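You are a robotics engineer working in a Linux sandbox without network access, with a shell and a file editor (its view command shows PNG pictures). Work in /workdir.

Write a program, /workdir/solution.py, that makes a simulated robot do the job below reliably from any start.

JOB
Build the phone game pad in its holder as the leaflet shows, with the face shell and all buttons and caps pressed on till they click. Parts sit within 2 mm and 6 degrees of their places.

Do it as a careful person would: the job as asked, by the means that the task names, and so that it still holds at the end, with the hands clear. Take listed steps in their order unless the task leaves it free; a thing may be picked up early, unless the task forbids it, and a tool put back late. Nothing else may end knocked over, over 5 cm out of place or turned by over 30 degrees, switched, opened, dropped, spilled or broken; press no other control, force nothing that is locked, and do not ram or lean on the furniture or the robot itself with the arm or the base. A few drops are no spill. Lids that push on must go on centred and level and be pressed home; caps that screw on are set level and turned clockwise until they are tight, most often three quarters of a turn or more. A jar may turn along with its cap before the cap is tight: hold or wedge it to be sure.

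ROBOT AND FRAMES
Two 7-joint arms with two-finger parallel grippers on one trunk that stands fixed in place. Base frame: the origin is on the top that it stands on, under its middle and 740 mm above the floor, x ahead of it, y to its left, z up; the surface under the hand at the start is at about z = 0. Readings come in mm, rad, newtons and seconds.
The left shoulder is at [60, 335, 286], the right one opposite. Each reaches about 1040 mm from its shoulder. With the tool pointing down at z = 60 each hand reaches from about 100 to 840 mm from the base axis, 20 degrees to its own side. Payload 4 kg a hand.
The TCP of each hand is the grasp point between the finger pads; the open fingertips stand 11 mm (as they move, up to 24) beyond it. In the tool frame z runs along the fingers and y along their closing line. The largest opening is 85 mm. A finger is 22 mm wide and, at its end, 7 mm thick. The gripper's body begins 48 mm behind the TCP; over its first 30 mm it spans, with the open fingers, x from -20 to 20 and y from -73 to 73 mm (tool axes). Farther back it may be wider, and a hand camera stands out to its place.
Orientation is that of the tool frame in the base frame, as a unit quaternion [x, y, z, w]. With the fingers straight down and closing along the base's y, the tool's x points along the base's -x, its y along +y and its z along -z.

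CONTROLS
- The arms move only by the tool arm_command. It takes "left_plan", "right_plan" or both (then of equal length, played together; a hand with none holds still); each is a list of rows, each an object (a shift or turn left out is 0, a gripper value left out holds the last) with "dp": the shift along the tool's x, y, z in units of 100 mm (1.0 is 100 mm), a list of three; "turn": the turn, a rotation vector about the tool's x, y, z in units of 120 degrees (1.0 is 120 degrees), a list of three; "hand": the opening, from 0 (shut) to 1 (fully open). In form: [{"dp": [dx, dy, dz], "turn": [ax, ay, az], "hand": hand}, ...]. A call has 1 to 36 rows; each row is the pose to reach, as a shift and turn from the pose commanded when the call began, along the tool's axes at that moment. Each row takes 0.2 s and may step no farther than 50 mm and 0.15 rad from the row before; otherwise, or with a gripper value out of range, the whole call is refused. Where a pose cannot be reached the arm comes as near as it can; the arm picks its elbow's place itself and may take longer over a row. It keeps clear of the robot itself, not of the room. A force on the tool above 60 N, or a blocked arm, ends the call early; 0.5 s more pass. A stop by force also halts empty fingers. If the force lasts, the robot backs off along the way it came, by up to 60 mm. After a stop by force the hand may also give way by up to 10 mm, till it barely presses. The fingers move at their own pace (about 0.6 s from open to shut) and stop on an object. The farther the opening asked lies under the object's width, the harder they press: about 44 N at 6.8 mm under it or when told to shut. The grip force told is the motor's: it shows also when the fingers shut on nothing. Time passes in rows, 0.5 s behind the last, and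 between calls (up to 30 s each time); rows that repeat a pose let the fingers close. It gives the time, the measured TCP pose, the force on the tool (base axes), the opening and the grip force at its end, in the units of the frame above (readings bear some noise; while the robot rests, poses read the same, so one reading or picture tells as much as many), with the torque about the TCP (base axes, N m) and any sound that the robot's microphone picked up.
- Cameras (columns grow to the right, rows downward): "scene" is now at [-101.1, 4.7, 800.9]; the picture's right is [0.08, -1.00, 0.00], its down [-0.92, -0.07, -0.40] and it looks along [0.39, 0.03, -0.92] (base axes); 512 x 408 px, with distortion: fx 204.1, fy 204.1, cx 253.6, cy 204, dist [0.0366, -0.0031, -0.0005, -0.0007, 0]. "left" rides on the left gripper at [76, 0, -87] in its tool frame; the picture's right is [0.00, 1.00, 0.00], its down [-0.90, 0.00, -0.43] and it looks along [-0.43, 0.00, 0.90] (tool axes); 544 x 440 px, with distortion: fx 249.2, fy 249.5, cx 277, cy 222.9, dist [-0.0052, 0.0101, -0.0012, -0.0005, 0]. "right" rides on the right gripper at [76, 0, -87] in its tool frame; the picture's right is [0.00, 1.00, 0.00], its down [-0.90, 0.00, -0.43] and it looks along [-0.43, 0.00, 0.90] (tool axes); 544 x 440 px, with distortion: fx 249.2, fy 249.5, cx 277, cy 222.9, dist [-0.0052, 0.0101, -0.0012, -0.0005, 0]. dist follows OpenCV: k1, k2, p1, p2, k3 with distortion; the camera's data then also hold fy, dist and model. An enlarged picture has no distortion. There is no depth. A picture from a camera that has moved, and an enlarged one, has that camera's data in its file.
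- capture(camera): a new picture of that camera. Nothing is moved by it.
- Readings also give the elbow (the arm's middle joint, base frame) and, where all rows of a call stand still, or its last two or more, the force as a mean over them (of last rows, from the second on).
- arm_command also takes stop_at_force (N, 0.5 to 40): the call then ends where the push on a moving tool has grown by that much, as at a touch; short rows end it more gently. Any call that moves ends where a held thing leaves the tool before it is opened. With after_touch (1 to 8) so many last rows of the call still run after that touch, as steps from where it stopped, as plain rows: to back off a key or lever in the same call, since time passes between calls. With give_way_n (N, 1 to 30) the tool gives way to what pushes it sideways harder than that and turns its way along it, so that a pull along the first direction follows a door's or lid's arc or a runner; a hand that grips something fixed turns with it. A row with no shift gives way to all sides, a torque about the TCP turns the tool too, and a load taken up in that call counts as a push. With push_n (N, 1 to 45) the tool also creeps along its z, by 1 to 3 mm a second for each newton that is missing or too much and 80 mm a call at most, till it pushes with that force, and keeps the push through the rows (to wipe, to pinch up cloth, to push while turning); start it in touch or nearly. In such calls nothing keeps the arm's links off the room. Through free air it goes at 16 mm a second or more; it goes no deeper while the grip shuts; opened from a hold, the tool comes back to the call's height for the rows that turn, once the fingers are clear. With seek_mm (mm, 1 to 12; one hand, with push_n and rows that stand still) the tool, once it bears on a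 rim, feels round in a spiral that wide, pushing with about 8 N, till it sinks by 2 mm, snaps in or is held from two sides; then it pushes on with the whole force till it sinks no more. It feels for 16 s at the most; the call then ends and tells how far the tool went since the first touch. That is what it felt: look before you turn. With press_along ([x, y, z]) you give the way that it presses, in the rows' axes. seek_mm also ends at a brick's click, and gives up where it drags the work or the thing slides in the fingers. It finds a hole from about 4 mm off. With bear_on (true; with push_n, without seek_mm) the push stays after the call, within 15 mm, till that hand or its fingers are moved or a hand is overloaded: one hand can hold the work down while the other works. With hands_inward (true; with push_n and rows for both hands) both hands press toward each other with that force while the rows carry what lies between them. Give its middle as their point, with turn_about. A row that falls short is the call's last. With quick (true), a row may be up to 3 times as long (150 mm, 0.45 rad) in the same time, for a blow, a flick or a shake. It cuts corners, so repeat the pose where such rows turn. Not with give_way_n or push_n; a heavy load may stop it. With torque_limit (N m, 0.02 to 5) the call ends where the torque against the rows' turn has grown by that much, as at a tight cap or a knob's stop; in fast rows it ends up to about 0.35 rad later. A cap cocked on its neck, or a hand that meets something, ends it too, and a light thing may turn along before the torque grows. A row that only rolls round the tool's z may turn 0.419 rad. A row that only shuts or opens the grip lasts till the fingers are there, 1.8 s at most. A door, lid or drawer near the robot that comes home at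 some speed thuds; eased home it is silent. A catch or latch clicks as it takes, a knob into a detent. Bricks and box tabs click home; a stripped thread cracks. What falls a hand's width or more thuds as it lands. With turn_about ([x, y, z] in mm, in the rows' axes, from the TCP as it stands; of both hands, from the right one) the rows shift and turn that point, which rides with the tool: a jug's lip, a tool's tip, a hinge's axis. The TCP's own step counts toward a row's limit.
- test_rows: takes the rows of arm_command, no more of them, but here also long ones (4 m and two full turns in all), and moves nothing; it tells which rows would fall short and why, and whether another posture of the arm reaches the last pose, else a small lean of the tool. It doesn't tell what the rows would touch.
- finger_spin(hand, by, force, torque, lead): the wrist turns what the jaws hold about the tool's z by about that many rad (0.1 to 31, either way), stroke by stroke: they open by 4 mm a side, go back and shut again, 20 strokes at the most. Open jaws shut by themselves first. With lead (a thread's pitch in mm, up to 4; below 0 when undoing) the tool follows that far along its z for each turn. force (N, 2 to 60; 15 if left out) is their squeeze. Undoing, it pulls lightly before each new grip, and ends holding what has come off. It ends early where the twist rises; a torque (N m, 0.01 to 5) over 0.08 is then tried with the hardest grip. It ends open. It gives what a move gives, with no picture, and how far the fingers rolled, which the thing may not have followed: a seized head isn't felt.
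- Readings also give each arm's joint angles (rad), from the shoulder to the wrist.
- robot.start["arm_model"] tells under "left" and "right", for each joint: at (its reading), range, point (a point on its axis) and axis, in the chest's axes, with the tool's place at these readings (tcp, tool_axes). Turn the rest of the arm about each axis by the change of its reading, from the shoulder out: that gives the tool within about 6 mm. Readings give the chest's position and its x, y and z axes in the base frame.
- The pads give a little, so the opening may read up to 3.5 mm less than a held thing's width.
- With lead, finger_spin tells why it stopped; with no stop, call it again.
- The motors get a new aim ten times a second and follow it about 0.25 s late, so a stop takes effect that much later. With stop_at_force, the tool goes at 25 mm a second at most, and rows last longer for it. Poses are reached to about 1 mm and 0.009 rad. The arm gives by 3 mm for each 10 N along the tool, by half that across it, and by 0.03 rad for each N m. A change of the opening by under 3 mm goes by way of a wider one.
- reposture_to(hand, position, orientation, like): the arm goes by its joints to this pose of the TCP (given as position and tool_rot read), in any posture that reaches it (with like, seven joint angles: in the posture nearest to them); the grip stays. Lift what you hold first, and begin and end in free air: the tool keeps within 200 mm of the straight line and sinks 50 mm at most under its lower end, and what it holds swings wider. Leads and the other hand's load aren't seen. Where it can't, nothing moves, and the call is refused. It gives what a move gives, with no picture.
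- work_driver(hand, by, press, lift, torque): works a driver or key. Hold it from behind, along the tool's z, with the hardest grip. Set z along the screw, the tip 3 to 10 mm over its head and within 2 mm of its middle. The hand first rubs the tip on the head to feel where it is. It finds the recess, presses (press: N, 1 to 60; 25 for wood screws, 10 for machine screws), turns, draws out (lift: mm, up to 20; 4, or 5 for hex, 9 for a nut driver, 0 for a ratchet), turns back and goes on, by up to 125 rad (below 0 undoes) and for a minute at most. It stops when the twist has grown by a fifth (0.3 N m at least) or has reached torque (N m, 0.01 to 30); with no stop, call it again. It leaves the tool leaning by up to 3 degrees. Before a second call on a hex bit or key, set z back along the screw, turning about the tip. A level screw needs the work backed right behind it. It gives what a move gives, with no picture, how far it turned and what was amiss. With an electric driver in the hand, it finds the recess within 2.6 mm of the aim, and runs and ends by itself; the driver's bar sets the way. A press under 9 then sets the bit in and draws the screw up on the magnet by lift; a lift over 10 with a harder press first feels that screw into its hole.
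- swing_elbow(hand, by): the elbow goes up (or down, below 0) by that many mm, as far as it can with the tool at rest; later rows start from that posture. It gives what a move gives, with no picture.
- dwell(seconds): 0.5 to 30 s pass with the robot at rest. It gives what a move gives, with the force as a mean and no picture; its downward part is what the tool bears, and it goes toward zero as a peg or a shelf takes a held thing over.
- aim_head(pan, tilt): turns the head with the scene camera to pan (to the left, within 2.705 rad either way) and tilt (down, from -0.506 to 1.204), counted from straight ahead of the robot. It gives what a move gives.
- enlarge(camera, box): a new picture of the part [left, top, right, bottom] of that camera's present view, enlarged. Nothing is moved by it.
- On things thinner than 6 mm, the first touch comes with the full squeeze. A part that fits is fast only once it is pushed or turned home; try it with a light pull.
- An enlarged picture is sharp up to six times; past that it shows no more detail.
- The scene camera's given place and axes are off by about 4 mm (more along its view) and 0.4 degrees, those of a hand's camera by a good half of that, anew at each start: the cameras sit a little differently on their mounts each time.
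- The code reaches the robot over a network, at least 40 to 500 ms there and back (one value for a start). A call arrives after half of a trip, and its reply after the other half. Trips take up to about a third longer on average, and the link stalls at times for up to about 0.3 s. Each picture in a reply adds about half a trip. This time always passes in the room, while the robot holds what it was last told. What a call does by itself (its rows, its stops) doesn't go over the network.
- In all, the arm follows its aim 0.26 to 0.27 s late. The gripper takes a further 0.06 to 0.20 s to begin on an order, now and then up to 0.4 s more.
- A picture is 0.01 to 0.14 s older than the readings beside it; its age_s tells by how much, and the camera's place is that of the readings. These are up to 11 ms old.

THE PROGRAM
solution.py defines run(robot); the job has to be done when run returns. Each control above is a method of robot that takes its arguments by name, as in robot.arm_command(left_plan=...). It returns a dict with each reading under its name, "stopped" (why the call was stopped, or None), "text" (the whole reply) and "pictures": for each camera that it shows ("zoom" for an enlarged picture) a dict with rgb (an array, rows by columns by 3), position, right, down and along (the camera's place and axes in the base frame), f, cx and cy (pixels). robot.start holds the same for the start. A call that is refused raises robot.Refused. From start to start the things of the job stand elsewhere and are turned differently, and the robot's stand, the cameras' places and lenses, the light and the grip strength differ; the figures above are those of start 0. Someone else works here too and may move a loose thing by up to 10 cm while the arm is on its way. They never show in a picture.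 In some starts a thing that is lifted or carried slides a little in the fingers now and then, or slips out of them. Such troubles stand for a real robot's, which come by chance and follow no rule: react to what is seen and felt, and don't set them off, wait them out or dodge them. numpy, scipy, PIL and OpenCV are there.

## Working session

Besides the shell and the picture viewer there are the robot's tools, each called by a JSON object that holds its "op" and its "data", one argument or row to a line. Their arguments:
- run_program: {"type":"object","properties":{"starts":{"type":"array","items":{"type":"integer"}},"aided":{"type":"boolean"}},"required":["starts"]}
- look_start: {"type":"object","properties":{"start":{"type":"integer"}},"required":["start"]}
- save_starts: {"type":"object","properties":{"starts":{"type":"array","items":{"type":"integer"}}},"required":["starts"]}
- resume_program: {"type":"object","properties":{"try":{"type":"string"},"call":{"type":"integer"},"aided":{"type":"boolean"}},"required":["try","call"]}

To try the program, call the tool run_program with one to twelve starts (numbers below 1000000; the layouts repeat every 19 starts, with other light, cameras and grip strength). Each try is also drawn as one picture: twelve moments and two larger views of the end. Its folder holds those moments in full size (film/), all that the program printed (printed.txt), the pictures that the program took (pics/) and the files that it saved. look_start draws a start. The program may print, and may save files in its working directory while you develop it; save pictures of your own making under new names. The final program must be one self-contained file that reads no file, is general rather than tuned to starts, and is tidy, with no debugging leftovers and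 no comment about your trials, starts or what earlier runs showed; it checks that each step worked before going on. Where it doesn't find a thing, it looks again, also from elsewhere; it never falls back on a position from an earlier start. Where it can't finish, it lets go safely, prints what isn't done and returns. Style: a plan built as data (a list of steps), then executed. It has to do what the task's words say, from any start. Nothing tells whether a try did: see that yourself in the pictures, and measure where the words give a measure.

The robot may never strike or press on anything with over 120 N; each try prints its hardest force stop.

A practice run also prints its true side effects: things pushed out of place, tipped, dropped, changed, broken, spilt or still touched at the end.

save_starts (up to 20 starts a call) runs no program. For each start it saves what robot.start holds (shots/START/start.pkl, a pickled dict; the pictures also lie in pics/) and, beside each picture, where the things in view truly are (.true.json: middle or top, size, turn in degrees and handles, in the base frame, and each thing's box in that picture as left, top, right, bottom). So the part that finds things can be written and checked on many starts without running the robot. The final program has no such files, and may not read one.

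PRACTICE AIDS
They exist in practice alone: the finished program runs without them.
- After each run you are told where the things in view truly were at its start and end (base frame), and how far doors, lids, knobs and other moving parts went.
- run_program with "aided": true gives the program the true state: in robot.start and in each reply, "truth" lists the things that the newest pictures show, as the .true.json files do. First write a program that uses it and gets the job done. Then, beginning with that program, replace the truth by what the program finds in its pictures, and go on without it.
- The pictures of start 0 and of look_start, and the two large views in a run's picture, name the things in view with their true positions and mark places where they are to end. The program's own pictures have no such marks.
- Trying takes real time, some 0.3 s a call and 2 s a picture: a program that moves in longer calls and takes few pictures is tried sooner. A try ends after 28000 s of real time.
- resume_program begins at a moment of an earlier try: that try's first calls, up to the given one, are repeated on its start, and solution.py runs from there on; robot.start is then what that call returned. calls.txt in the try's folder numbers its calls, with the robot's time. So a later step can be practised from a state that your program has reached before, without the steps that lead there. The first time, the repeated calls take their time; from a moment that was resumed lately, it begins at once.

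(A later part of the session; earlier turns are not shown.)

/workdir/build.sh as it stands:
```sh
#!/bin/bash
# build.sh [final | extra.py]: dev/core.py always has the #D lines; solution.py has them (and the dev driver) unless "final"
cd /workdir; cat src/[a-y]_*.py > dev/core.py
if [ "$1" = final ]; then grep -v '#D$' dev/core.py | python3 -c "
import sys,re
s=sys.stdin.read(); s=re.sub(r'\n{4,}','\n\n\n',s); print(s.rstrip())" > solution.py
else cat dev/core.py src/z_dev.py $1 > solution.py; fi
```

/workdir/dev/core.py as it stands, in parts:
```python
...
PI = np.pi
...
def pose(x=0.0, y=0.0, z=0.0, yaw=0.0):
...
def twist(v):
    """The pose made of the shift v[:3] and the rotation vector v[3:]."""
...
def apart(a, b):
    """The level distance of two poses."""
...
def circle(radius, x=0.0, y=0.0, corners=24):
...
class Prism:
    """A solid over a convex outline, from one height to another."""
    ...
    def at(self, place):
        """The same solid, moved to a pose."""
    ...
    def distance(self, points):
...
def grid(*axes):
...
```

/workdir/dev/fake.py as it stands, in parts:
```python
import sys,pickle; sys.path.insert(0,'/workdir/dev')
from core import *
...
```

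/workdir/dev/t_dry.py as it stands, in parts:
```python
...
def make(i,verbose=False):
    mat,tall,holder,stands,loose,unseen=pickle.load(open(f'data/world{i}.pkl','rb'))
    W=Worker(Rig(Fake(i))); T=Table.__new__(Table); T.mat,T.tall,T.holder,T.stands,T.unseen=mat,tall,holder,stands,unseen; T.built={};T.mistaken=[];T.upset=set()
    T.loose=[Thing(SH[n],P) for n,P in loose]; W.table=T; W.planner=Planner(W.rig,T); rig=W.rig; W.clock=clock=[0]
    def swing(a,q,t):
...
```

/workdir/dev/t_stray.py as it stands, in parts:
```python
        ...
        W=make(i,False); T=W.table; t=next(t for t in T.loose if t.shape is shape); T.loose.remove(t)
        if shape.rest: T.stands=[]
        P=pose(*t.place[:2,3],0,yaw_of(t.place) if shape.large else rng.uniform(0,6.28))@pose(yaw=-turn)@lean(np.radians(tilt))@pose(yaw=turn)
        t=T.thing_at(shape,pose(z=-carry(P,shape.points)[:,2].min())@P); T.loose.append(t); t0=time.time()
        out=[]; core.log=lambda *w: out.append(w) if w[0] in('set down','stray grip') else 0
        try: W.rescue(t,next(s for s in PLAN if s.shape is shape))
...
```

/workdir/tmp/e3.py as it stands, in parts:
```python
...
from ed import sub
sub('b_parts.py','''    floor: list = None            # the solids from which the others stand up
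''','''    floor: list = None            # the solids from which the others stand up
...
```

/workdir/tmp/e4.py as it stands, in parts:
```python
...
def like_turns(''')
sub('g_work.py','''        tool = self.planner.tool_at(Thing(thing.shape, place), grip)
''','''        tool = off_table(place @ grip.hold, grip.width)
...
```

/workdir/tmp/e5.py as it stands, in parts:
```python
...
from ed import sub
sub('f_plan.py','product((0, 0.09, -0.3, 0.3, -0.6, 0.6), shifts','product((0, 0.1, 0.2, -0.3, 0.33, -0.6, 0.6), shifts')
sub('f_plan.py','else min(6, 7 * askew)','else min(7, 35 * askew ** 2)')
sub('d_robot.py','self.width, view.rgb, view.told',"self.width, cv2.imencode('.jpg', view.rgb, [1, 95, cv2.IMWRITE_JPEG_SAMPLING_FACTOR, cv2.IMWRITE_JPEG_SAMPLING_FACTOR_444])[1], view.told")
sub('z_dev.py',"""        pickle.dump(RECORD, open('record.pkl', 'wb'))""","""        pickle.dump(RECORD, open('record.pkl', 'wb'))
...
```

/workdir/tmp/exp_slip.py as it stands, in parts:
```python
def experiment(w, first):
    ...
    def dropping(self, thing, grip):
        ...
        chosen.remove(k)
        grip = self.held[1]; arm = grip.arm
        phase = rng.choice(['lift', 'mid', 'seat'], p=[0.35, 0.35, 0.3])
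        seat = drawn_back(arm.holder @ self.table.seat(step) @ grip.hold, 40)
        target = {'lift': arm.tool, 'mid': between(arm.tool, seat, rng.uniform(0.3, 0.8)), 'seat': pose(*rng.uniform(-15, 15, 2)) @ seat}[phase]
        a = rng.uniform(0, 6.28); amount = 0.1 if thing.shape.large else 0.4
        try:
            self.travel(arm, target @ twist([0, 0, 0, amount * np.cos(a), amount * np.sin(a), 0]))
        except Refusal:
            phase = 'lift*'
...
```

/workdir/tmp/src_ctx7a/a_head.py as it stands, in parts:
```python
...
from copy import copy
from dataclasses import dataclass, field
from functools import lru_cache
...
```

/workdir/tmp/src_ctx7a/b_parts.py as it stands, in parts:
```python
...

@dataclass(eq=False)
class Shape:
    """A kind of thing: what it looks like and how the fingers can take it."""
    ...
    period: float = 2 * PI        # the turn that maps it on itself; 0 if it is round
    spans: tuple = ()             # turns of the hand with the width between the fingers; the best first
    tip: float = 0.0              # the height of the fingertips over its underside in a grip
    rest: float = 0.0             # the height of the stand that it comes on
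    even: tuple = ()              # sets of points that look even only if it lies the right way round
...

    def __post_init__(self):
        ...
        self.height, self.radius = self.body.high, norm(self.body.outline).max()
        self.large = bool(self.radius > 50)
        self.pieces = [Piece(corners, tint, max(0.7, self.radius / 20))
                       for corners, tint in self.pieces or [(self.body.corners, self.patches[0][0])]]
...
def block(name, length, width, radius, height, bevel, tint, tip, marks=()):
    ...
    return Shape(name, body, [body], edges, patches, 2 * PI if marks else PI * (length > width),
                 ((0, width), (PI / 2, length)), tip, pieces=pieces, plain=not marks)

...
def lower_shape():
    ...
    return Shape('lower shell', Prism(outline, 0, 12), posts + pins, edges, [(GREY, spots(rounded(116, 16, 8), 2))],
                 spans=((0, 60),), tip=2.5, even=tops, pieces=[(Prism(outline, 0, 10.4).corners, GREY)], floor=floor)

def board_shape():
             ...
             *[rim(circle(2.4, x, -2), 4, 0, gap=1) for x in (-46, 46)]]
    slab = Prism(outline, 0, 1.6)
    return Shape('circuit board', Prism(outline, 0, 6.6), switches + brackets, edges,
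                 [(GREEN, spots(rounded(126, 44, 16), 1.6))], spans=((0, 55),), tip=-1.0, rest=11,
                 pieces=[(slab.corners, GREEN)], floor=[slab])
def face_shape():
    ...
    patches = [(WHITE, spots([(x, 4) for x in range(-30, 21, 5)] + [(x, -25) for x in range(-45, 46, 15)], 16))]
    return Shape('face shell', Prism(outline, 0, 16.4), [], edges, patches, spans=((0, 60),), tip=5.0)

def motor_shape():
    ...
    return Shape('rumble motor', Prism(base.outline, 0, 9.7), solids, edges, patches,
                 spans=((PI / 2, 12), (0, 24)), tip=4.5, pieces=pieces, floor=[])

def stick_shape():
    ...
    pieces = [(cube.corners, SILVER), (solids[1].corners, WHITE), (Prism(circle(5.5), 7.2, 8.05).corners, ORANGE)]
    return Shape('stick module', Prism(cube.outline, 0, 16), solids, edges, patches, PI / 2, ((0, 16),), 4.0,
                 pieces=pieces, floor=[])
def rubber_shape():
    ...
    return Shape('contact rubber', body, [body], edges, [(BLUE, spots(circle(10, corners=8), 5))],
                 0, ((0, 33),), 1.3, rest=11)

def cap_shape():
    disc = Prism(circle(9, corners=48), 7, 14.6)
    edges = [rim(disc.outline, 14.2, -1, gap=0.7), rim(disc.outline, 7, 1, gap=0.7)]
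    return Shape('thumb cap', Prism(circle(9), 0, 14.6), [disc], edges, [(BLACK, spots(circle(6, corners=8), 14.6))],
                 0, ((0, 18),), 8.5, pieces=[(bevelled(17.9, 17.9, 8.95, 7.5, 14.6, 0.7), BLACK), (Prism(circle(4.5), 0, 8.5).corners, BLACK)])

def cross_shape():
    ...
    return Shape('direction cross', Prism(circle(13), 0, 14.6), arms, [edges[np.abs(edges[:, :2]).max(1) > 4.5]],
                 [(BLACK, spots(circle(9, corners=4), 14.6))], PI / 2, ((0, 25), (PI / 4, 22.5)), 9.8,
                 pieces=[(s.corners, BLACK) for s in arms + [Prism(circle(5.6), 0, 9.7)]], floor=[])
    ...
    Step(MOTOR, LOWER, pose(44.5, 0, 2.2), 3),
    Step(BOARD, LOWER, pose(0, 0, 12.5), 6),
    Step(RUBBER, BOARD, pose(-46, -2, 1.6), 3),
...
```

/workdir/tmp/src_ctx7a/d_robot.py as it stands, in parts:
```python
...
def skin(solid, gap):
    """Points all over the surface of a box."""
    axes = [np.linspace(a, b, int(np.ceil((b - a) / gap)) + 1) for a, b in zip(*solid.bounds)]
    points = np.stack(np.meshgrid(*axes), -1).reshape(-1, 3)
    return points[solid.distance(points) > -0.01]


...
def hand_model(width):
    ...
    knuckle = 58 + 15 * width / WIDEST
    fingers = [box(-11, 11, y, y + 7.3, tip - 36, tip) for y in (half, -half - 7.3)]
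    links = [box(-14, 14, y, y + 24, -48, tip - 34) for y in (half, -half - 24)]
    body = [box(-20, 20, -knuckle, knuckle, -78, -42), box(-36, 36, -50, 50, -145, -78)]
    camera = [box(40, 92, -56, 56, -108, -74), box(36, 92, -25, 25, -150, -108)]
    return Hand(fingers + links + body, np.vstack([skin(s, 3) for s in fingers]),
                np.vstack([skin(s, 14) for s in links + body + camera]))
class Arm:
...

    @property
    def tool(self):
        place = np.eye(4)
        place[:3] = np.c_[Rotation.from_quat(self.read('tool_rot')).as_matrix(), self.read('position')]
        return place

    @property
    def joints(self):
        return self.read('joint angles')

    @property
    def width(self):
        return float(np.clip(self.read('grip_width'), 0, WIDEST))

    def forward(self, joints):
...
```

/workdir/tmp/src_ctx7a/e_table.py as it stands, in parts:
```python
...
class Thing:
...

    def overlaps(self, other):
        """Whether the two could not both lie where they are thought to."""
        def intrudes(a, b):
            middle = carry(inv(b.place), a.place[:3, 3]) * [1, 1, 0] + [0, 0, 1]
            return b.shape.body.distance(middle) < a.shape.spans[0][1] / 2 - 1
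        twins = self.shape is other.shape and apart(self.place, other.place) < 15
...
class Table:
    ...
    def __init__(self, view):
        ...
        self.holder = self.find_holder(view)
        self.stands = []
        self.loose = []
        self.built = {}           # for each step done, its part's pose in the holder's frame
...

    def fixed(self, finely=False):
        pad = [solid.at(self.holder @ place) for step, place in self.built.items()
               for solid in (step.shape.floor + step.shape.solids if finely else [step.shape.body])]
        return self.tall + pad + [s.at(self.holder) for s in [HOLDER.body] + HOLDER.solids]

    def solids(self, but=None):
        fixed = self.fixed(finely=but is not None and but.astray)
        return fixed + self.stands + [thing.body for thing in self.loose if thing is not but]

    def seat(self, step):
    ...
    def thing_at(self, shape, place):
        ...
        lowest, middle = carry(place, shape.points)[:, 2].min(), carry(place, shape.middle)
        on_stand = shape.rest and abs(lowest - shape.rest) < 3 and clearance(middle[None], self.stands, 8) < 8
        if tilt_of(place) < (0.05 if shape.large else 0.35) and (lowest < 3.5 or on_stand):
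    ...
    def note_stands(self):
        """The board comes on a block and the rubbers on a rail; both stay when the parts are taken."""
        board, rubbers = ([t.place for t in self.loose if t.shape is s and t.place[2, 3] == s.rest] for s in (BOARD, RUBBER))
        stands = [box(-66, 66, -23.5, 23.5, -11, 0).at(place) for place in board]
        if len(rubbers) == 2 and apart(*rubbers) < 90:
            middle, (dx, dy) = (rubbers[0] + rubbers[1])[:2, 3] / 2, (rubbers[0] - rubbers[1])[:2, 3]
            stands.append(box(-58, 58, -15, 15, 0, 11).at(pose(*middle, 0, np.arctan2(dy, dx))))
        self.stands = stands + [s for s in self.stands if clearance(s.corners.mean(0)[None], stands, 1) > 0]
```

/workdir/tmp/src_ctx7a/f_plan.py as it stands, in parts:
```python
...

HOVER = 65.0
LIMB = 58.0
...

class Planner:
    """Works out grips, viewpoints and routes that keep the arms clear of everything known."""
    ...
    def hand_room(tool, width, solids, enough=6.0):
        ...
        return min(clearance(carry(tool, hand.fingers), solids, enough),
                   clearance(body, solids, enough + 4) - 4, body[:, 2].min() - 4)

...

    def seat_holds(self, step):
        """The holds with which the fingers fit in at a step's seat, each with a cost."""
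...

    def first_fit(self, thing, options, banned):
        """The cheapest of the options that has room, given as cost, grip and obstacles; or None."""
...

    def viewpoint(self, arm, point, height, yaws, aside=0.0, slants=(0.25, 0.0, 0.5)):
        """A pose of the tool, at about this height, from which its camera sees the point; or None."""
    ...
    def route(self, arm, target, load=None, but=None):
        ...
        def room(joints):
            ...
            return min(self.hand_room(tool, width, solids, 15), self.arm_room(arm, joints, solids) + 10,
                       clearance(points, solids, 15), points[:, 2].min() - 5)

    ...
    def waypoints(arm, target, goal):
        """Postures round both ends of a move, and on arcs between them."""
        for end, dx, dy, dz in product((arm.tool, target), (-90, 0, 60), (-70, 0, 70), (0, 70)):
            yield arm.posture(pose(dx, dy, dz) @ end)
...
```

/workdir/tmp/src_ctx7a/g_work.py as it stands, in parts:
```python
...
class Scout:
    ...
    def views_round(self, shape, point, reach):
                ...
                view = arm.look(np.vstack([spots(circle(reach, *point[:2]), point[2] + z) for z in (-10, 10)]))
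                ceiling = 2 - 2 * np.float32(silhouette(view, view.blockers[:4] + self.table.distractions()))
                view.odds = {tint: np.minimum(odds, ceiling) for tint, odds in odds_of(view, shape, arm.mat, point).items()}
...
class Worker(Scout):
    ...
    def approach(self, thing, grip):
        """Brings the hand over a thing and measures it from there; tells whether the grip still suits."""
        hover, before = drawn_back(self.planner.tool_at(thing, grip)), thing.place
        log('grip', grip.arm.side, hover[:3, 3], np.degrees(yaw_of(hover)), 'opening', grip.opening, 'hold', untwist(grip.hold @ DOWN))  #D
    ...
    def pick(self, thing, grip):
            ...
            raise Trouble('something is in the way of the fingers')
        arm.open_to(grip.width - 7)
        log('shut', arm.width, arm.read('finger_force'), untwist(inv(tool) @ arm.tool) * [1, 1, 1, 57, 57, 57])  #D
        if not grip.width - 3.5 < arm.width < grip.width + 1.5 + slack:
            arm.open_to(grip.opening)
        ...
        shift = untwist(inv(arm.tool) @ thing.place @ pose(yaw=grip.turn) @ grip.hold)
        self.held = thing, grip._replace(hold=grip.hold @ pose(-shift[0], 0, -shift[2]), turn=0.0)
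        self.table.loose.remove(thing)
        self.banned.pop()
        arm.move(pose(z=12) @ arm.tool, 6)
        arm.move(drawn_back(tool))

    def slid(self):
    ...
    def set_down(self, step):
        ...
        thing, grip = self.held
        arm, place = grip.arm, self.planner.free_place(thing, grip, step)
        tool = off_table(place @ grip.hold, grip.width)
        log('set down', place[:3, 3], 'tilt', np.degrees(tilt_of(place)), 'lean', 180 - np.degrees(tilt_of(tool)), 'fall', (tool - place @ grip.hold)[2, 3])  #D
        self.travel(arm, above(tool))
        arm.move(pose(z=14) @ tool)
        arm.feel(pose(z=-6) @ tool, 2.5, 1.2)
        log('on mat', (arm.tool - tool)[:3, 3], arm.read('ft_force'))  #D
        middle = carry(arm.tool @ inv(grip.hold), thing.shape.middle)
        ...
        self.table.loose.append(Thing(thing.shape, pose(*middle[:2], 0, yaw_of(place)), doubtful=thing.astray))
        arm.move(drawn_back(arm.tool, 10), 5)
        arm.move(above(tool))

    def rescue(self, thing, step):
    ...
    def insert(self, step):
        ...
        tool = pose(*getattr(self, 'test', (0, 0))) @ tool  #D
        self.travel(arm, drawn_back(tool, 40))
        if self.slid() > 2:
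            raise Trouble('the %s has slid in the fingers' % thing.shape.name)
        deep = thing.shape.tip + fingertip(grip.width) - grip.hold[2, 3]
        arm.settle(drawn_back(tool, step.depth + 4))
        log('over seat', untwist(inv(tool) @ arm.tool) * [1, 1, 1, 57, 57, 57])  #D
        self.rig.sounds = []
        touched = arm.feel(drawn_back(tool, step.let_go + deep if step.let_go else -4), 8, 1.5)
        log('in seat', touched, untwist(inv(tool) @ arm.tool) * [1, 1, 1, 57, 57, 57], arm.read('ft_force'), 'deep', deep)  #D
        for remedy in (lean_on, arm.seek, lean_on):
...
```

```bash
cd /workdir; cp -r src tmp/src_ctx8a
cat > tmp/e1.py <<'E'
import sys; sys.path.insert(0,'/workdir/dev')
from ed import sub
B='b_parts.py'
sub(B,'''@dataclass(eq=False)
class Shape:''','''# A way to take a part: the frame in which the fingertips close along y, the width between them,
# and the knob that they close on, if not on the whole part.
Span = namedtuple('Span', 'frame width knob')


def across(turn, width, tip, knob=None):
    """The span for a turn of the hand, with the fingertips at this height over the part's underside."""
    x, y = (0, 0) if knob is None else knob.outline.mean(0)
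    return Span(pose(x, y, tip, turn), width, knob)


@dataclass(eq=False)
class Shape:''')
sub(B,'''    spans: tuple = ()             # turns of the hand with the width between the fingers; the best first
    tip: float = 0.0              # the height of the fingertips over its underside in a grip
''','''    spans: list = None            # the best first
''')
sub(B,"        self.large = bool(self.radius > 50)\n","        self.large, self.flat = bool(self.radius > 50), bool(self.height < self.radius / 2)\n")
sub(B,"((0, width), (PI / 2, length)), tip, pieces","[across(0, width, tip), across(PI / 2, length, tip)], pieces")
sub(B,"spans=((0, 60),), tip=2.5, even=tops, pieces=[(Prism(outline, 0, 10.4).corners, GREY)], floor=floor)","spans=[across(0, 60, 2.5)], even=tops, pieces=[(Prism(outline, 0, 10.4).corners, GREY)], floor=floor)")
sub(B,'''    slab = Prism(outline, 0, 1.6)
''','''    slab = Prism(outline, 0, 1.6)
    spans = [across(0, 55, -3.5), across(PI / 2, 13.5, 2.4, switches[1]), across(0, 5.5, 2.4, switches[1])]
''')
sub(B,"spans=((0, 55),), tip=-1.0, rest=11,","spans=spans, rest=11,")
sub(B,"spans=((0, 60),), tip=5.0)","spans=[across(0, 60, 5)])")
sub(B,"spans=((PI / 2, 12), (0, 24)), tip=4.5,","spans=[across(PI / 2, 12, 4.5), across(0, 24, 4.5)],")
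sub(B,"PI / 2, ((0, 16),), 4.0,","PI / 2, [across(0, 16, 4)],")
sub(B,"0, ((0, 33),), 1.3, rest=11)","0, [across(0, 33, 1)], rest=11)")
sub(B,"0, ((0, 18),), 8.5, pieces=[(bevelled(17.9, 17.9, 8.95, 7.5, 14.6, 0.7), BLACK), (Prism(circle(4.5), 0, 8.5).corners, BLACK)])","0, [across(0, 18, 8.5)], pieces=pieces)")
sub(B,'''rim(disc.outline, 7, 1, gap=0.7)]
''','''rim(disc.outline, 7, 1, gap=0.7)]
    pieces = [(bevelled(17.9, 17.9, 8.95, 7.5, 14.6, 0.7), BLACK), (Prism(circle(4.5), 0, 8.5).corners, BLACK)]
''')
sub(B,"PI / 2, ((0, 25), (PI / 4, 22.5)), 9.8,","PI / 2, [across(0, 25, 9.8), across(PI / 4, 22.5, 9.8)],")
sub(B,"Step(BOARD, LOWER, pose(0, 0, 12.5), 6),","Step(BOARD, LOWER, pose(0, 0, 12.5), 6, 2.0),")

D='d_robot.py'
sub(D,'''    """Points all over the surface of a box."""
    axes = [np.linspace(a, b, int(np.ceil((b - a) / gap)) + 1) for a, b in zip(*solid.bounds)]
    points = np.stack(np.meshgrid(*axes), -1).reshape(-1, 3)
    return points[solid.distance(points) > -0.01]
''','''    """Points all over the surface of a solid that is much like a box."""
    points = grid(*[np.linspace(a, b, int(np.ceil((b - a) / gap)) + 1) for a, b in zip(*solid.bounds)]).reshape(-1, 3)
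    return np.unique(np.r_[points[np.abs(solid.distance(points)) < 0.01], solid.corners].round(3), axis=0)
''')
sub(D,'''    fingers = [box(-11, 11, y, y + 7.3, tip - 36, tip) for y in (half, -half - 7.3)]
''','''    end = circle(5, 6, tip - 5, 12)[:4]
    pad = Prism(np.r_[[(-11, tip - 36), (11, tip - 36)], end, end[::-1] * (-1, 1)], 0, 7.3)
    fingers = [pad.at(twist([0, y, 0, PI / 2, 0, 0])) for y in (half + 7.3, -half)]
    fingers += [box(-7.5, 7.5, y, y + 6.4, tip - 36, tip - 5.6) for y in (half + 7.3, -half - 13.7)]
''')
sub(D,"np.vstack([skin(s, 3) for s in fingers])","np.vstack([skin(s, 3.8) for s in fingers])")

E_='e_table.py'
sub(E_,"a.shape.spans[0][1] / 2 - 1","a.shape.spans[0].width / 2 - 1")
sub(E_,"        self.stands = []\n","        self.rests = {}           # for the shapes that come on a stand, its solids\n")
sub(E_,'''    def fixed(self, finely=False):
        pad = [solid.at(self.holder @ place) for step, place in self.built.items()
               for solid in (step.shape.floor + step.shape.solids if finely else [step.shape.body])]
        return self.tall + pad + [s.at(self.holder) for s in [HOLDER.body] + HOLDER.solids]

    def solids(self, but=None):
        fixed = self.fixed(finely=but is not None and but.astray)
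        return fixed + self.stands + [thing.body for thing in self.loose if thing is not but]
''','''    @property
    def stands(self):
        return sum(self.rests.values(), [])

    def fixed(self, finely=False):
        pad = [s for step, place in self.built.items() for s in Thing(step.shape, self.holder @ place).solids(finely)]
        return self.tall + pad + [s.at(self.holder) for s in [HOLDER.body] + HOLDER.solids]

    def solids(self, but=None):
        """All solids but those of one thing; if that is astray, they follow the shapes closely."""
        finely = but is not None and but.astray
        loose = [s for thing in self.loose if thing is not but for s in thing.solids(finely and thing.shape.large)]
        return self.fixed(finely) + self.stands + loose
''')
sub(E_,'''    def overlaps(self, other):''','''    def solids(self, finely):
        shape = self.shape
        solids = shape.floor + shape.solids if finely else [shape.body] + [s for s in shape.solids if s.high > shape.height]
        return [solid.at(self.place) for solid in solids]

    def overlaps(self, other):''')
sub(E_,"clearance(middle[None], self.stands, 8) < 8","clearance(middle[None], self.rests.get(shape, []), 12) < 12")
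sub(E_,'''        """The board comes on a block and the rubbers on a rail; both stay when the parts are taken."""''','''        """The board comes on two ribs and the rubbers on two rails; these stay when the parts are taken."""''')
sub(E_,'''        stands = [box(-66, 66, -23.5, 23.5, -11, 0).at(place) for place in board]
        if len(rubbers) == 2 and apart(*rubbers) < 90:
            middle, (dx, dy) = (rubbers[0] + rubbers[1])[:2, 3] / 2, (rubbers[0] - rubbers[1])[:2, 3]
            stands.append(box(-58, 58, -15, 15, 0, 11).at(pose(*middle, 0, np.arctan2(dy, dx))))
        self.stands = stands + [s for s in self.stands if clearance(s.corners.mean(0)[None], stands, 1) > 0]
''','''        for place in board:
            ribs = [box(x - 3, x + 3, -23, 23, -8, 0) for x in (-36, 36)]
            self.rests[BOARD] = [s.at(place) for s in [box(-65, 65, -25, 25, -11, -8)] + ribs]
        if len(rubbers) == 2 and apart(*rubbers) < 90:
            middle, (dx, dy) = (rubbers[0] + rubbers[1])[:2, 3] / 2, (rubbers[0] - rubbers[1])[:2, 3]
            rails = [box(-53, 53, y - 3, y + 3, 3, 11) for y in (-10, 10)]
            self.rests[RUBBER] = [s.at(pose(*middle, 0, np.arctan2(dy, dx))) for s in [box(-56, 56, -18, 18, 0, 3)] + rails]
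''')
E
python3 tmp/e1.py; cat dev/fake.py | head -40; cat dev/t_plan.py | head -40; cat dev/state.py
```

```text
import sys,pickle; sys.path.insert(0,'/workdir/dev')
from core import *
np.set_printoptions(suppress=True,precision=2,linewidth=160)
class Fake:
    class Refused(Exception): pass
    def __init__(s,i): s.start=pickle.load(open(f'/workdir/shots/{i}/start.pkl','rb'))
def put(rig,arm,T,w=None):
    q=arm.posture(T); assert q is not None
    rig.readings[arm.side+'_joint angles']=q; rig.readings[arm.side+'_position']=T[:3,3]; rig.readings[arm.side+'_tool_rot']=Rotation.from_matrix(T[:3,:3]).as_quat()
    if w is not None: rig.readings[arm.side+'_grip_width']=w
INV={LOWER:1,BATTERY:1,MOTOR:2,BOARD:1,RUBBER:2,STICK:2,FACE:1,HOME:1,BAR:2,TEAL:1,PURPLE:1,YELLOW:1,PINK:1,CAP:2,CROSS:1}
NAME={'pad battery':'battery','play button':'button'}
from fake import *
import core,time
def world(i):
    d=pickle.load(open(f'data/survey{i}.pkl','rb')); rig=Rig(Fake(i))
    put(rig,rig.arms[0],pose(330,260,430,np.radians(-15))@DOWN); put(rig,rig.arms[1],pose(330,-330,430,0)@DOWN)
    body=MAST+[s for a in rig.arms for s in a.solids(a.joints)]
    sc=dict(d['scene']); K=np.array([[sc['f'],0,sc['cx']],[0,sc['f'],sc['cy']],[0,0,1]]); sc['rgb']=cv2.undistort(sc['rgb'],K,sc['dist'])
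    V=[View(sc)]+[View(p) for p in d['tiles']]
    T=Table(Overhead(V,body)); core.DEBUG.clear(); T.find_parts(Overhead(V,body)); n1=len(T.loose)
    for k in (0,4):
        if T.missing(): T.find_parts(Overhead([View(p) for p in d['hand'][k:k+4]],body))
    lf=T.tall[-1].corners
    print(i,'mat',CELL_X[T.mat].max(),CELL_Y[T.mat].min()-T.holder[1,3].round(),CELL_Y[T.mat].max()-T.holder[1,3].round(),'holder',T.holder[:2,3].round(),np.degrees(yaw_of(T.holder)).round(1),'leaf',norm(lf[0]-lf[4]).round(),n1,len(T.loose),[s.name for s in T.missing()])
    errs=[]
    for t in d['truth'].values():
        m=[x for x in T.loose if NAME.get(t['name'],t['name']) in x.shape.name and norm(x.place[:2,3]-t['centre'][:2])<26]
        P=pose(*t['centre'][:2],t['foot_top_z'][0],np.radians(t['yaw']))
        if not m:
            print('   MISSED',t['name'],t['centre']); sh=[s for s in INV if s.name==NAME.get(t['name'],t['name'])]
            if sh: T.loose.append(Thing(sh[0],P))
            continue
        x=m[0]; e=abs(np.degrees(wrap(yaw_of(x.place)-np.radians(t['yaw']),x.shape.period))) if x.shape.period else 0
        errs.append(x.place[:2,3]-t['centre'][:2]); x.place=P; x.ok=1
        if e>8 and x.shape is not LOWER: print('   yaw',t['name'],round(e))
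    off=np.median(errs,0)
    for x in T.loose:
        if not hasattr(x,'ok') and 'button' in x.shape.name: x.place=pose(*-off)@x.place
    T.holder=pose(*-off)@T.holder; T.tall[-1]=T.tall[-1].at(pose(*-off)); T.stands=[]; T.note_stands()
    acc=[x for x in core.DEBUG if x[0]>.38 and not x[3] and x[4]>0]; rej=[x for x in core.DEBUG if not x[3] and (x[0]<=.38 or x[4]<=0)]
    print('   low',[('%.2f'%x[0],x[1]) for x in sorted(acc,key=lambda x:x[0])[:2]],'rej',[('%.2f'%x[0],x[1],x[2].round()) for x in sorted(rej,key=lambda x:-x[0])[:2]])
    return T.mat,T.tall,T.holder,T.stands,[(x.shape.name,x.place) for x in T.loose],T.unseen
if __name__=='__main__':
    for i in map(int,sys.argv[1:] or range(19)): pickle.dump(world(i),open(f'data/world{i}.pkl','wb'))
import pickle,os,io
NS={}
def lookup(name): return NS[name]
def step(k): return NS['PLAN'][k]
class P(pickle.Pickler):
    def reducer_override(s,o):
        if isinstance(o,type) and NS.get(o.__name__) is o and o.__module__ not in ('collections','numpy','builtins') and not o.__module__.startswith('scipy'): return lookup,(o.__name__,)
        if type(o) is NS['Shape']: return lookup,([k for k,v in NS.items() if v is o][0],)
        if type(o) is NS['Step']: return step,(NS['PLAN'].index(o),)
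        if type(o).__name__=='Robot': return lookup,('ROBOT',)
        return NotImplemented
def key(r): return open('/workdir/dev/resume.txt').read().strip()
def save(ns,worker,extra):
    NS.update(ns)
    keep=worker.rig.readings; worker.rig.readings={k:v for k,v in keep.items() if k!='pictures'}
    with open('state%s.pkl'%extra,'wb') as f: P(f).dump((worker,extra))
    worker.rig.readings=keep
def load(ns,robot,path=None):
    NS.update(ns); NS['ROBOT']=robot
    return pickle.load(open(path or key(robot.start),'rb'))
```

```bash
cd /workdir; cat > tmp/e2.py <<'E'
import sys,re; sys.path.insert(0,'/workdir/dev')
from ed import sub
F='f_plan.py'
s=open('src/'+F).read()
a=s.index('HOVER = 65.0'); b=s.index('class Planner:')
s=s[:a]+'''HOVER = 65.0                      # from how far back the hand comes to a grip
CARRY = 28.0                      # how high a part is carried
LIMB = 58.0                       # the radius of an arm's links
LEAN = np.radians(73)             # how far the hand can lean with its fingertips on the mat


@dataclass
class Grip:
    """A way to take a part."""
    arm: Arm
    hold: np.ndarray              # the tool's pose in the part's frame
    width: float                  # of the part between the fingers
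    turn: float = 0.0             # says which of the part's like poses is meant
    rough: bool = False           # whether the part may turn as the fingers shut
    opening: float = 0.0          # of the fingers on their way to the part
    deep: float = 0.0             # how much deeper than planned the fingers have taken it


def hold_at(frame, shift, width, tilt=0.0):
    """The tool's pose with the lowest point of the fingertips on a frame's x axis, and the hand leaning by tilt."""
    return frame @ pose(shift, 0, 5) @ lean(tilt) @ pose(-6 * np.sign(tilt), 0, fingertip(width) - 5) @ DOWN


def contacts(shape, span):
    """Points all over the two sides at which the fingers meet a part."""
    points = shape.points if span.knob is None else span.knob.corners
    sides = [points[y > y.max() - 0.15] for y in np.outer([1, -1], points @ span.frame[:3, 1])]
    return [np.linspace(side.mean(0), side, 8).reshape(-1, 3) for side in sides]


def bite(sides, hold, width):
    """How far inside the rims of both pads, up to 5 mm, the fingers bear on these sides."""
    pads = [carry(inv(hold), side)[:, ::2] for side in sides]
    return 5 - max(norm(np.maximum(np.c_[np.abs(p[:, 0]) - 6, p[:, 1] + 5 - fingertip(width)], 0)).min() for p in pads)


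def setting(thing, hold, most=PI):
    """How a held thing is to meet the mat: as nearly upright as the hand can lean."""
    if not thing.astray:
        return np.eye(4)
    up = inv(hold)[:3, 2]
    needed = wrap(np.arctan2(up[0], -up[2]) - 0.7 * PI) + 0.7 * PI
    angle = np.clip(needed, -0.6, min(most, LEAN + 0.12 * thing.shape.flat))
    lie = lean(-angle if needed < 1.3 * PI and abs(up[1]) < 0.7 else 0) @ DOWN @ inv(hold)
    return pose(*-carry(lie, thing.shape.middle)[:2], -carry(lie, thing.shape.points)[:, 2].min()) @ lie


def off_table(tool, width):
    """The tool's pose, raised if need be so that the hand is clear of the table."""
    hand = hand_model(round(width))
    return pose(z=max(0, 0.4 - carry(tool, hand.fingers)[:, 2].min(), 5.5 - carry(tool, hand.body)[:, 2].min())) @ tool


def stray_holds(thing, frame, held, span):
    """The holds, each with a cost, with the fingers closing along a frame's y and pressing a thing into the held pose.

    A good hold has both pads well on the thing, and sets it down upright without letting it fall.
    """
    shape, width = thing.shape, span.width
    sides = contacts(shape, span)
    reached = carry(inv(frame) @ thing.place, np.vstack(sides))
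    (back, _, bottom), (front, _, top) = reached.min(0), reached.max(0)
    shifts = np.linspace(-45, 45, 7) if front - back > 60 else np.arange(-12, 12.1, 2) * (1 + (front - back) / 24)
    for tilt, shift, tip in product((0, 0.1, 0.2, -0.3, 0.33, 0.5, -0.6, 0.7), shifts, np.arange(top - 3, bottom - 6, -1.3)):
        tool = off_table(hold_at(frame @ pose(z=tip), shift + (back + front) / 2, width, tilt), width)
        depth, hold = bite(sides, inv(thing.place) @ tool, width), inv(held) @ tool
        if depth < 2.8 or span.knob and clearance(carry(hold, hand_model(round(width)).fingers), shape.floor, 1) < 0.7:
            continue
        lie = setting(thing, hold)
        fall, askew = (off_table(lie @ hold, width) - lie @ hold)[2, 3], tilt_of(lie)
        topples = 4 * askew + 5 * (askew > 1.4) if shape.flat else min(7, 35 * askew ** 2)
        yield topples + 0.35 * fall + 1.5 * (5 - depth) + 1.5 * abs(tilt) + 0.03 * abs(shift), hold


def stray_ways(thing):
    """The ways to close the fingers on a thing that lies anyhow, the best first.

    Each is a frame with the fingers closing along its y, the thing's pose once they have shut, and the span.
    After the thing's own spans come rough ones, across any level axis.
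    """
    shape, ways = thing.shape, []
    for span, turn in product(shape.spans if shape.period else shape.spans[:1], hand_turns(shape)):
        span = span._replace(frame=pose(z=shape.middle[2] - span.frame[2, 3]) @ span.frame @ pose(yaw=turn))
        (x, y, slope), up, middle = (thing.place @ span.frame)[:3, 1:].T
        for roll in {0, np.arcsin(slope) * (abs(slope) > 0.14)} if abs(slope) < 0.6 else ():
            frame = pose(*middle, np.arctan2(-x, y)) @ twist([0, 0, 0, roll, 0, 0])
            tipped = np.arctan2(up @ frame[:3, 0], up @ frame[:3, 2])
            cost = 6 * abs(slope) - abs(roll) + 4 * (-2.7 < tipped < -0.5) + span.width / 50
            ways.append((cost, frame, frame @ lean(tipped) @ inv(span.frame), span, False))
    for yaw in np.arange(24) * PI / 12:
        frame = pose(*carry(thing.place, shape.middle), yaw)
        y = carry(inv(frame) @ thing.place, shape.points)[:, 1]
        frame = frame @ pose(y=(y.min() + y.max()) / 2)
        span = Span(inv(thing.place) @ frame, np.ptp(y), None)
        first, second = contacts(shape, span)
        if span.width < 45:
            ways.append((9 + norm(np.cross(first[0] - second[0], span.frame[:3, 1])), frame, thing.place, span, True))
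    return [way[1:] for way in sorted(ways, key=lambda w: w[0])]


def drawn_back(tool, by=HOVER):
    return tool @ pose(z=-by)


def above(tool, by=CARRY):
    return pose(z=by) @ tool


def like_turns(shape):
    return np.arange(0, 2 * PI - 0.01, shape.period or PI / 12)


def hand_turns(shape):
    """The turns of the hand that leave a span of the shape as it is."""
    return {*like_turns(shape).round(4), round(PI, 4)}


def open_spans(thing):
    """The spans of an upright thing in which the fingertips stay over the table."""
    return [span for span in thing.shape.spans if (thing.place @ span.frame)[2, 3] > 0]


'''+s[b:]
a=s.index('    def seat_holds('); b=s.index('    def first_fit(')
s=s[:a]+'''    def seat_holds(self, step, span):
        """The holds with which the fingers fit in at a step's seat, each with a cost."""
        table, width, holds = self.table, span.width, []
        seat = table.seat(step) @ pose(z=step.let_go)
        solids = HOLDER.solids + [s.at(place) for done, place in table.built.items() for s in done.shape.solids]
        shifts = (0, -14, 14) if width > 50 else (0, -3, 3, -6, 6)
        for turn, shift in product(hand_turns(step.shape), shifts):
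            hold = hold_at(span.frame @ pose(yaw=turn), shift, width)
            room = min(clearance(carry(seat @ hold, hand_model(round(w)).fingers), solids, 2.5) for w in (width, width + 3))
            if room > 0.7:
                holds.append((abs(shift) / max(shifts) - room, hold))
        return holds

    def direct_grip(self, thing, step, banned):
        """The best grip with which one arm can both take the thing and put it in its seat."""
        span, options = open_spans(thing)[0], []
        for arm, (cost, hold) in product(self.rig.arms, self.seat_holds(step, span)):
            seat = arm.holder @ self.table.seat(step) @ pose(z=step.let_go) @ hold
            there = self.reaches(arm, [drawn_back(seat, CARRY), seat], self.table.tall + [None])
            for turn in like_turns(thing.shape) if there is not None else ():
                tool = thing.place @ pose(yaw=turn) @ hold
                roll = -arm.outward * wrap(yaw_of(tool) - arm.bearing(tool[:, 3]))
                effort = abs(roll - there[6]) + 0.5 * abs(roll - arm.joints[6]) + 0.3 * abs(roll)
                reach = norm(tool[:2, 3] - arm.base) + norm(seat[:2, 3] - arm.base)
                idle = np.abs(arm.joints - arm.parked).max() < 0.05
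                options.append((2 * cost + 0.5 * effort + reach / 400 + 1.5 * idle, Grip(arm, hold, span.width, turn)))
        return self.first_fit(thing, options, banned)

    def any_grip(self, thing, banned):
        """The best grip with which an arm can lift the thing at all, with the hand leaning if need be."""
        shape, options = thing.shape, []
        for k, span in enumerate(open_spans(thing)[:3 if shape.period else 1]):
            frame = pose(z=0 if span.knob else min(0, 1.3 - span.frame[2, 3])) @ span.frame
            shifts = (0, -20, 20, -40, 40) if span.width > 50 else (0, -3, 3, -6, 6)
            for shift, tilt in product(shifts, np.radians([0, -15, 15, -25, 25, -35, 35, -42, 42, -50, 50])):
                depth = bite(contacts(shape, span), hold_at(frame, shift, span.width, tilt), span.width)
                for arm, turn in product(self.rig.arms, hand_turns(shape)) if depth > 3 else ():
                    cost = k + abs(shift) / max(shifts) + 6 * abs(tilt) - depth + norm(thing.place[:2, 3] - arm.base) / 400
                    options.append((cost, Grip(arm, hold_at(frame @ pose(yaw=turn), shift, span.width, tilt), span.width)))
        return self.first_fit(thing, options, banned)

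    def stray_grip(self, thing, banned):
        """A grip on a thing that lies anyhow, if possible one that can stand it up again.

        The thing's pose is made to agree with the way in which the shut fingers will hold it.
        """
        for frame, held, span, rough in stray_ways(thing):
            options = [(cost + norm(frame[:2, 3] - arm.base) / 400, Grip(arm, hold, span.width, rough=rough))
                       for cost, hold in stray_holds(thing, frame, held, span) for arm in self.rig.arms]
            grip = self.first_fit(thing, options, banned, held)
            if grip:
                thing.place = held
                return grip
        return None

'''+s[b:]
a=s.index('    def first_fit('); b=s.index('    def viewpoint(')
s=s[:a]+'''    def first_fit(self, thing, options, banned, held=None):
        """The cheapest of the options, given as cost and grip, that has room; or None."""
        best, obstacles = (np.inf, None), {arm: self.obstacles(arm, thing) for arm in self.rig.arms}
        for cost, grip in sorted(options, key=lambda o: o[0]):
            if cost >= best[0]:
                break
            tool, solids = self.tool_at(thing.place if held is None else held, grip), obstacles[grip.arm]
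            if not grip.arm.may_reach(tool) or any(a is grip.arm and np.abs(t - tool)[:3, :3].max() < 0.2
                                                    and apart(t, tool) < 10 for a, t in banned):
                continue
            for spare, extra in ((10, 0), (5, 1.5)):
                room = self.approach_room(tool, grip.width, grip.width + spare, solids)
                total = cost + extra + max(0, 4 - room)
                if room > 0.8 and total < best[0] and self.reaches(grip.arm, [drawn_back(tool), tool], solids) is not None:
                    best = (total, replace(grip, opening=grip.width + spare))
        return best[1]

    @staticmethod
    def tool_at(place, grip):
        """The tool's pose for a grip on a thing at this pose."""
        return off_table(place @ pose(yaw=grip.turn) @ grip.hold, grip.width)

    def free_places(self, thing, grip, step):
        """Poses on the mat to set a held thing down at, from where it can be taken to its seat; the best first."""
        arm, table, shape = grip.arm, self.table, thing.shape
        free = table.mat & ~table.unseen & ~footprints(table.solids(thing), 0)
        room = 2 * cv2.distanceTransform(np.uint8(free), cv2.DIST_L2, 3)
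        seat = table.holder @ table.seat(step)
        finishers = [a for a in self.rig.arms if 250 < norm(seat[:2, 3] - a.base) < 700] or self.rig.arms
        solids, options = self.obstacles(arm, thing), []
        for i, j in np.argwhere(room[::8, ::8] > shape.radius + 16) * 8:
            spot = np.array([CELL_X[i, j], CELL_Y[i, j]])
            if norm(spot) > 190 and any(280 < norm(spot - a.base) < 650 for a in finishers):
                cost = norm(spot - seat[:2, 3]) + 0.5 * norm(spot - arm.tool[:2, 3]) - 5 * min(room[i, j] - shape.radius, 50)
                best = arm.bearing(spot) if thing.astray else yaw_of(arm.tool)
                options += [(cost + (40 + 110 * thing.astray) * abs(yaw), *spot, 0, best + yaw) for yaw in np.arange(-5, 7) * PI / 6]
        for most in (PI, 1.2, 0.9, 0.4) if thing.astray else (0,):
            lie, tried = setting(thing, grip.hold, most), []
            lie = pose(yaw=-yaw_of(lie @ grip.hold)) @ lie
            tool = self.tool_at(lie, grip)
            for spot in (pose(*option[1:]) for option in sorted(options)):
                if (len(tried) < 3 and arm.may_reach(spot @ tool) and all(apart(spot, other) > 60 for other in tried)
                        and self.approach_room(spot @ tool, grip.width, grip.width + 8, solids) > 4.5
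                        and self.reaches(arm, [above(spot @ tool), spot @ tool, above(drawn_back(spot @ tool, 20))], solids) is not None):
                    tried.append(spot)
                    yield spot @ lie

'''+s[b:]
open('src/'+F,'w').write(s)
sub(F,"clearance(body, solids, enough + 4) - 4, body[:, 2].min() - 4)","clearance(body, solids, enough + 4) - 4, 2 * body[:, 2].min() - 6)")
sub(F,"points[:, 2].min() - 5)","points[:, 2].min() - 11)")
sub(F,"(-90, 0, 60), (-70, 0, 70), (0, 70)):","(-90, 0, 60), (-70, 0, 70), (0, 25, 70)):")
sub('a_head.py',"from dataclasses import dataclass, field","from dataclasses import dataclass, replace")
G='g_work.py'
sub(G,"self.planner.tool_at(thing, grip)","self.planner.tool_at(thing.place, grip)",n=1)
sub(G,"view.blockers[:4]","view.blockers[:6]")
sub(G,'''        arm.open_to(grip.width - 7)
''','''        least = 6 if grip.rough else grip.width
        arm.open_to(least - 7)
''')
sub(G,"if not grip.width - 3.5 < arm.width","if not least - 3.5 < arm.width")
sub(G,"grip._replace(hold=grip.hold @ pose(-shift[0], 0, -shift[2]), turn=0.0)","replace(grip, hold=grip.hold @ pose(-shift[0], 0, -shift[2]), turn=0.0, deep=-shift[2])")
sub(G,'''        arm.move(pose(z=12) @ arm.tool, 6)
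        arm.move(drawn_back(tool))
''','''        arm.move(above(arm.tool, 12), 6)
        arm.move(drawn_back(tool, -CARRY / tool[2, 2]))
''')
sub(G,'''        arm, place = grip.arm, self.planner.free_place(thing, grip, step)
        tool = off_table(place @ grip.hold, grip.width)
''','''        arm = grip.arm
        for place in self.planner.free_places(thing, grip, step):
            tool = self.planner.tool_at(place, grip)
            if self.visit(arm, above(tool)):
                break
        else:
            raise Trouble('there is no free place for the %s' % thing.shape.name)
''')
sub(G,'''        self.travel(arm, above(tool))
        arm.move(pose(z=14) @ tool)
        arm.feel(pose(z=-6) @ tool, 2.5, 1.2)
''','''        arm.move(above(tool, 12))
        arm.feel(above(tool, -6), 2.5, 1.2)
''')
sub(G,'''        arm.move(drawn_back(arm.tool, 10), 5)
        arm.move(above(tool))
''','''        arm.move(above(drawn_back(arm.tool, 10), 2), 5)
        arm.move(above(drawn_back(tool, 20)))
''')
sub(G,"self.travel(arm, drawn_back(tool, 40))","self.travel(arm, drawn_back(tool, CARRY))")
sub(G,"        deep = thing.shape.tip + fingertip(grip.width) - grip.hold[2, 3]\n","")
sub(G,"step.let_go + deep if","step.let_go + grip.deep if")
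sub(G,"'deep', deep)","'deep', grip.deep)")
E
python3 tmp/e2.py && ./build.sh && sed -i 's/T.mat,T.tall,T.holder,T.stands,T.unseen=mat,tall,holder,stands,unseen; T.built/T.mat,T.tall,T.holder,T.rests,T.unseen=mat,tall,holder,{},unseen; T.built/; s/W.table=T; W.planner/T.note_stands(); W.table=T; W.planner/' dev/t_dry.py && sed -i 's/if shape.rest: T.stands=\[\]/T.rests.pop(shape,0)/' dev/t_stray.py && (python3 dev/t_dry.py 0 1 2 3 4 5 6 7 8 9 & python3 dev/t_dry.py 10 11 12 13 14 15 16 17 18; wait) 2>&1 | cut -c1-250
```

```text
10 sim 532 s cpu 5 s L R R R R L L L L L L L L L L L L*yello(t14) L R R R
0 sim 529 s cpu 6 s R L L L L L L L L L L L R R R R R R R R*thumb(t14) R
11 sim 571 s cpu 6 s L L*batte(t25) R R L L L L L L*stick(t14) L L L L L L L L L L L L
1 sim 586 s cpu 7 s R R R R*rumbl(t25) R R L L L R R R L R*shoul(t25) R L L L L L L L
12 sim 562 s cpu 6 s R R L L L L L L R L*face (t0) R R L L L L L L L L R
2 sim 609 s cpu 8 s L L L R*rumbl(t25) R L L L R L L*face (t0) L L L R*shoul(t14) R R R R L L L R
13 sim 585 s cpu 8 s L R*batte(t14) R L L L L L L L L L L R R L R R R R L*thumb(t14) L
3 sim 573 s cpu 8 s R R R L L L L R L*stick(t14) L R L L L L R L R R L L
14 sim 563 s cpu 11 s L R R R R L L L R L R R R R R R R R R R*thumb(t14) L
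4 sim 545 s cpu 8 s R R R L L L L L L L L R R*shoul(t14) R R L R R R R R
15 sim 565 s cpu 7 s L L L L L L L L R L R*home (t42) L L R L L R R R R R
5 sim 583 s cpu 8 s R L*batte(t25) R L L L L L L L L L L R*shoul(t42) R R R R*pink (t14) R R R R R
6 sim 592 s cpu 7 s L L R L L L L R L*stick(t14) L L R R L*shoul(t14) L R R R R R R R
16 sim 723 s cpu 11 s R L L*rumbl(t14) R L*rumbl(t35) L L L*conta(t0) R L L*stick(t25) R L R L L L*shoul(t14) L L L L L R R L
7 sim 573 s cpu 6 s R R L L*rumbl(t14) R R L L R R*stick(t14) R R L L L L L L L L L L
17 sim 586 s cpu 6 s R L L L L L L R L*stick(t14) L L R R L*shoul(t14) L L L L R R R L
8 sim 580 s cpu 8 s R R L L L L L R L*stick(t14) R R R L L R R R R R R L
18 sim 585 s cpu 6 s L L*batte(t14) R R L L L L L L L L L R L R R L*yello(t14) L L L R
9 sim 568 s cpu 8 s L L L L L L L L L R R L R R*purpl(t14) R R L L R R R
```

```bash
cd /workdir; python3 - <<'E'
import sys; sys.path.insert(0,'/workdir/dev')
from ed import sub
sub('f_plan.py',"""        span, options = open_spans(thing)[0], []
        for arm, (cost, hold) in product(self.rig.arms, self.seat_holds(step, span)):
""","""        span, options = open_spans(thing)[0], []
        obstacles = {arm: self.obstacles(arm, thing) for arm in self.rig.arms}
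        for arm, (cost, hold) in product(self.rig.arms, self.seat_holds(step, span)):
""")
sub('f_plan.py',"self.table.tall + [None])","obstacles[arm])")
E
./build.sh; (python3 dev/t_stray.py 0 > tmp/s0.txt & python3 dev/t_stray.py 1 > tmp/s1.txt; wait); cat tmp/s0.txt tmp/s1.txt | sed 's/stray grip//; s/set down/->/' | cut -c1-200
```

```text
0 teal but 90  left [464.  29.  24.] width 10 20 lean 40.0 -> [432.  20.   0.] tilt 0.0 lean 50.0 fall 2.0 cpu 2.0 sim 44
0 shoulder 90  left [411.  91.  25.] width 22 32 lean 19.0 -> [496.  84.   0.] tilt 0.0 lean 71.0 fall 5.0 cpu 4.6 sim 43
0 thumb ca 63  right [ 319. -382.   28.] width 18 28 lean 6.0 -> [464. 116.   0.] tilt 0.0 lean 57.0 fall 4.0 cpu 1.5 sim 40
0 thumb ca 90  right [ 325. -383.   28.] width 18 28 lean 19.0 -> [ 448. -172.    0.] tilt 0.0 lean 71.0 fall 5.0 cpu 4.2 sim 42
0 thumb ca 180  right [ 314. -386.   25.] width 18 28 lean 0.0 -> [ 443. -210.   13.] tilt 107.0 lean 73.0 fall 0.0 cpu 4.0 sim 42
0 directio 55  right [ 450. -102.   37.] width 22.0 32.0 lean 0.0 -> [464. 116.   0.] tilt 0.0 lean 55.0 fall 0.0 cpu 1.7 sim 44
0 directio 180  right [448. -93.  24.] width 22.0 32.0 lean 0.0 -> [460. -99.  15.] tilt 107.0 lean 73.0 fall 0.0 cpu 5.0 sim 48
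0 stick mo 90  right [482. -39.  32.] width 16 26 lean 19.0 -> [ 464. -172.    0.] tilt 0.0 lean 71.0 fall 0.0 cpu 5.9 sim 45
0 rumble m 90  left [529. 328.  26.] width 24 34 lean 19.0 -> [640. 372.   0.] tilt 0.0 lean 71.0 fall 4.0 cpu 2.0 sim 47
0 home but 180  right [410. -46.  28.] width 8.0 18.0 lean 0.0 -> [ 460. -161.   10.] tilt 107.0 lean 73.0 fall 0.0 cpu 4.9 sim 46
0 home but 90  right [398. -53.  25.] width 14.0 24.0 lean 11.0 -> [ 463. -157.    0.] tilt 6.0 lean 73.0 fall 0.0 cpu 2.0 sim 47
0 battery 180  left [487. 546.  25.] width 28.0 38.0 lean 29.0 -> [620. 483.  20.] tilt 71.0 lean 80.0 fall 0.0 cpu 7.1 sim 45
0 contact  180  left [314. 401.  24.] width 33 43 lean 29.0 -> [ 128. -154.   16.] tilt 71.0 lean 80.0 fall 12.0 cpu 8.7 sim 42
0 contact  90  left [324. 409.  33.] width 33 43 lean 19.0 -> [240. 196.   0.] tilt 0.0 lean 71.0 fall 2.0 cpu 1.4 sim 41
0 face she 8  right [ 262. -240.   32.] width 60 70 lean 6.0 -> [ 320. -236.    0.] tilt 0.0 lean 2.0 fall 0.0 cpu 0.3 sim 36
0 circuit  14  left [368. 257.  35.] width 14.0 24.0 lean 0.0 -> [384. 276.   0.] tilt 0.0 lean 14.0 fall 0.0 cpu 0.2 sim 35
1 teal but 90  left [ 145. -112.   25.] width 10 20 lean 19.0 -> [ 256. -220.    0.] tilt 0.0 lean 71.0 fall 5.0 cpu 1.9 sim 45
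1 shoulder 90  right [ 309. -327.   25.] width 22 32 lean 19.0 -> [ 496. -236.    0.] tilt 0.0 lean 71.0 fall 5.0 cpu 14.4 sim 43
1 thumb ca 63  right [ 319. -166.   29.] width 18 28 lean 0.0 -> [416. -60.   0.] tilt 0.0 lean 63.0 fall 0.0 cpu 1.6 sim 42
1 thumb ca 90  right [ 326. -167.   28.] width 18 28 lean 19.0 -> [ 416. -172.    0.] tilt 0.0 lean 71.0 fall 0.0 cpu 20.4 sim 42
1 thumb ca 180  right [ 310. -171.   25.] width 18 28 lean 0.0 -> [429. -51.  13.] tilt 107.0 lean 73.0 fall 0.0 cpu 4.0 sim 44
1 directio 55  left [  80. -136.   37.] width 22.0 32.0 lean 0.0 -> [ 112. -156.    0.] tilt 0.0 lean 55.0 fall 0.0 cpu 1.6 sim 43
1 directio 180  left [  78. -127.   24.] width 22.0 32.0 lean 0.0 -> [ 415. -150.   15.] tilt 107.0 lean 73.0 fall 0.0 cpu 2.1 sim 44
1 stick mo 90  left [264. 153.  32.] width 16 26 lean 19.0 -> [ 416. -172.    0.] tilt 0.0 lean 71.0 fall 0.0 cpu 2.5 sim 43
1 rumble m 90  right [234. 354.  26.] width 24 34 lean 6.0 -> [319. 435.   1.] tilt 11.0 lean 73.0 fall 2.0 cpu 2.3 sim 46
1 home but 180  right [377.  96.  28.] width 8.0 18.0 lean 0.0 -> [444. 159.  10.] tilt 107.0 lean 73.0 fall 0.0 cpu 4.3 sim 46
1 home but 90  left [368.  90.  25.] width 14.0 24.0 lean 19.0 -> [ 416. -172.    0.] tilt 0.0 lean 71.0 fall 5.0 cpu 2.6 sim 42
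1 battery 180  left [437.   6.  25.] width 28.0 38.0 lean 17.0 -> [398.  23.  22.] tilt 117.0 lean 80.0 fall 0.0 cpu 2.9 sim 43
1 contact  180  left [417. 386.  24.] width 33 43 lean 29.0 -> [637. 371.  16.] tilt 71.0 lean 80.0 fall 12.0 cpu 10.9 sim 42
1 contact  90  left [427. 394.  33.] width 33 43 lean 19.0 -> [608. 372.   0.] tilt 0.0 lean 71.0 fall 2.0 cpu 3.3 sim 41
1 face she 8  right [ 410. -336.   30.] width 60 70 lean 0.0 -> [ 416. -284.    0.] tilt 0.0 lean 8.0 fall 0.0 cpu 0.3 sim 44
1 circuit  14  left [385. 263.  35.] width 14.0 24.0 lean 0.0 -> [352. 260.   0.] tilt 0.0 lean 14.0 fall 0.0 cpu 0.2 sim 34
```

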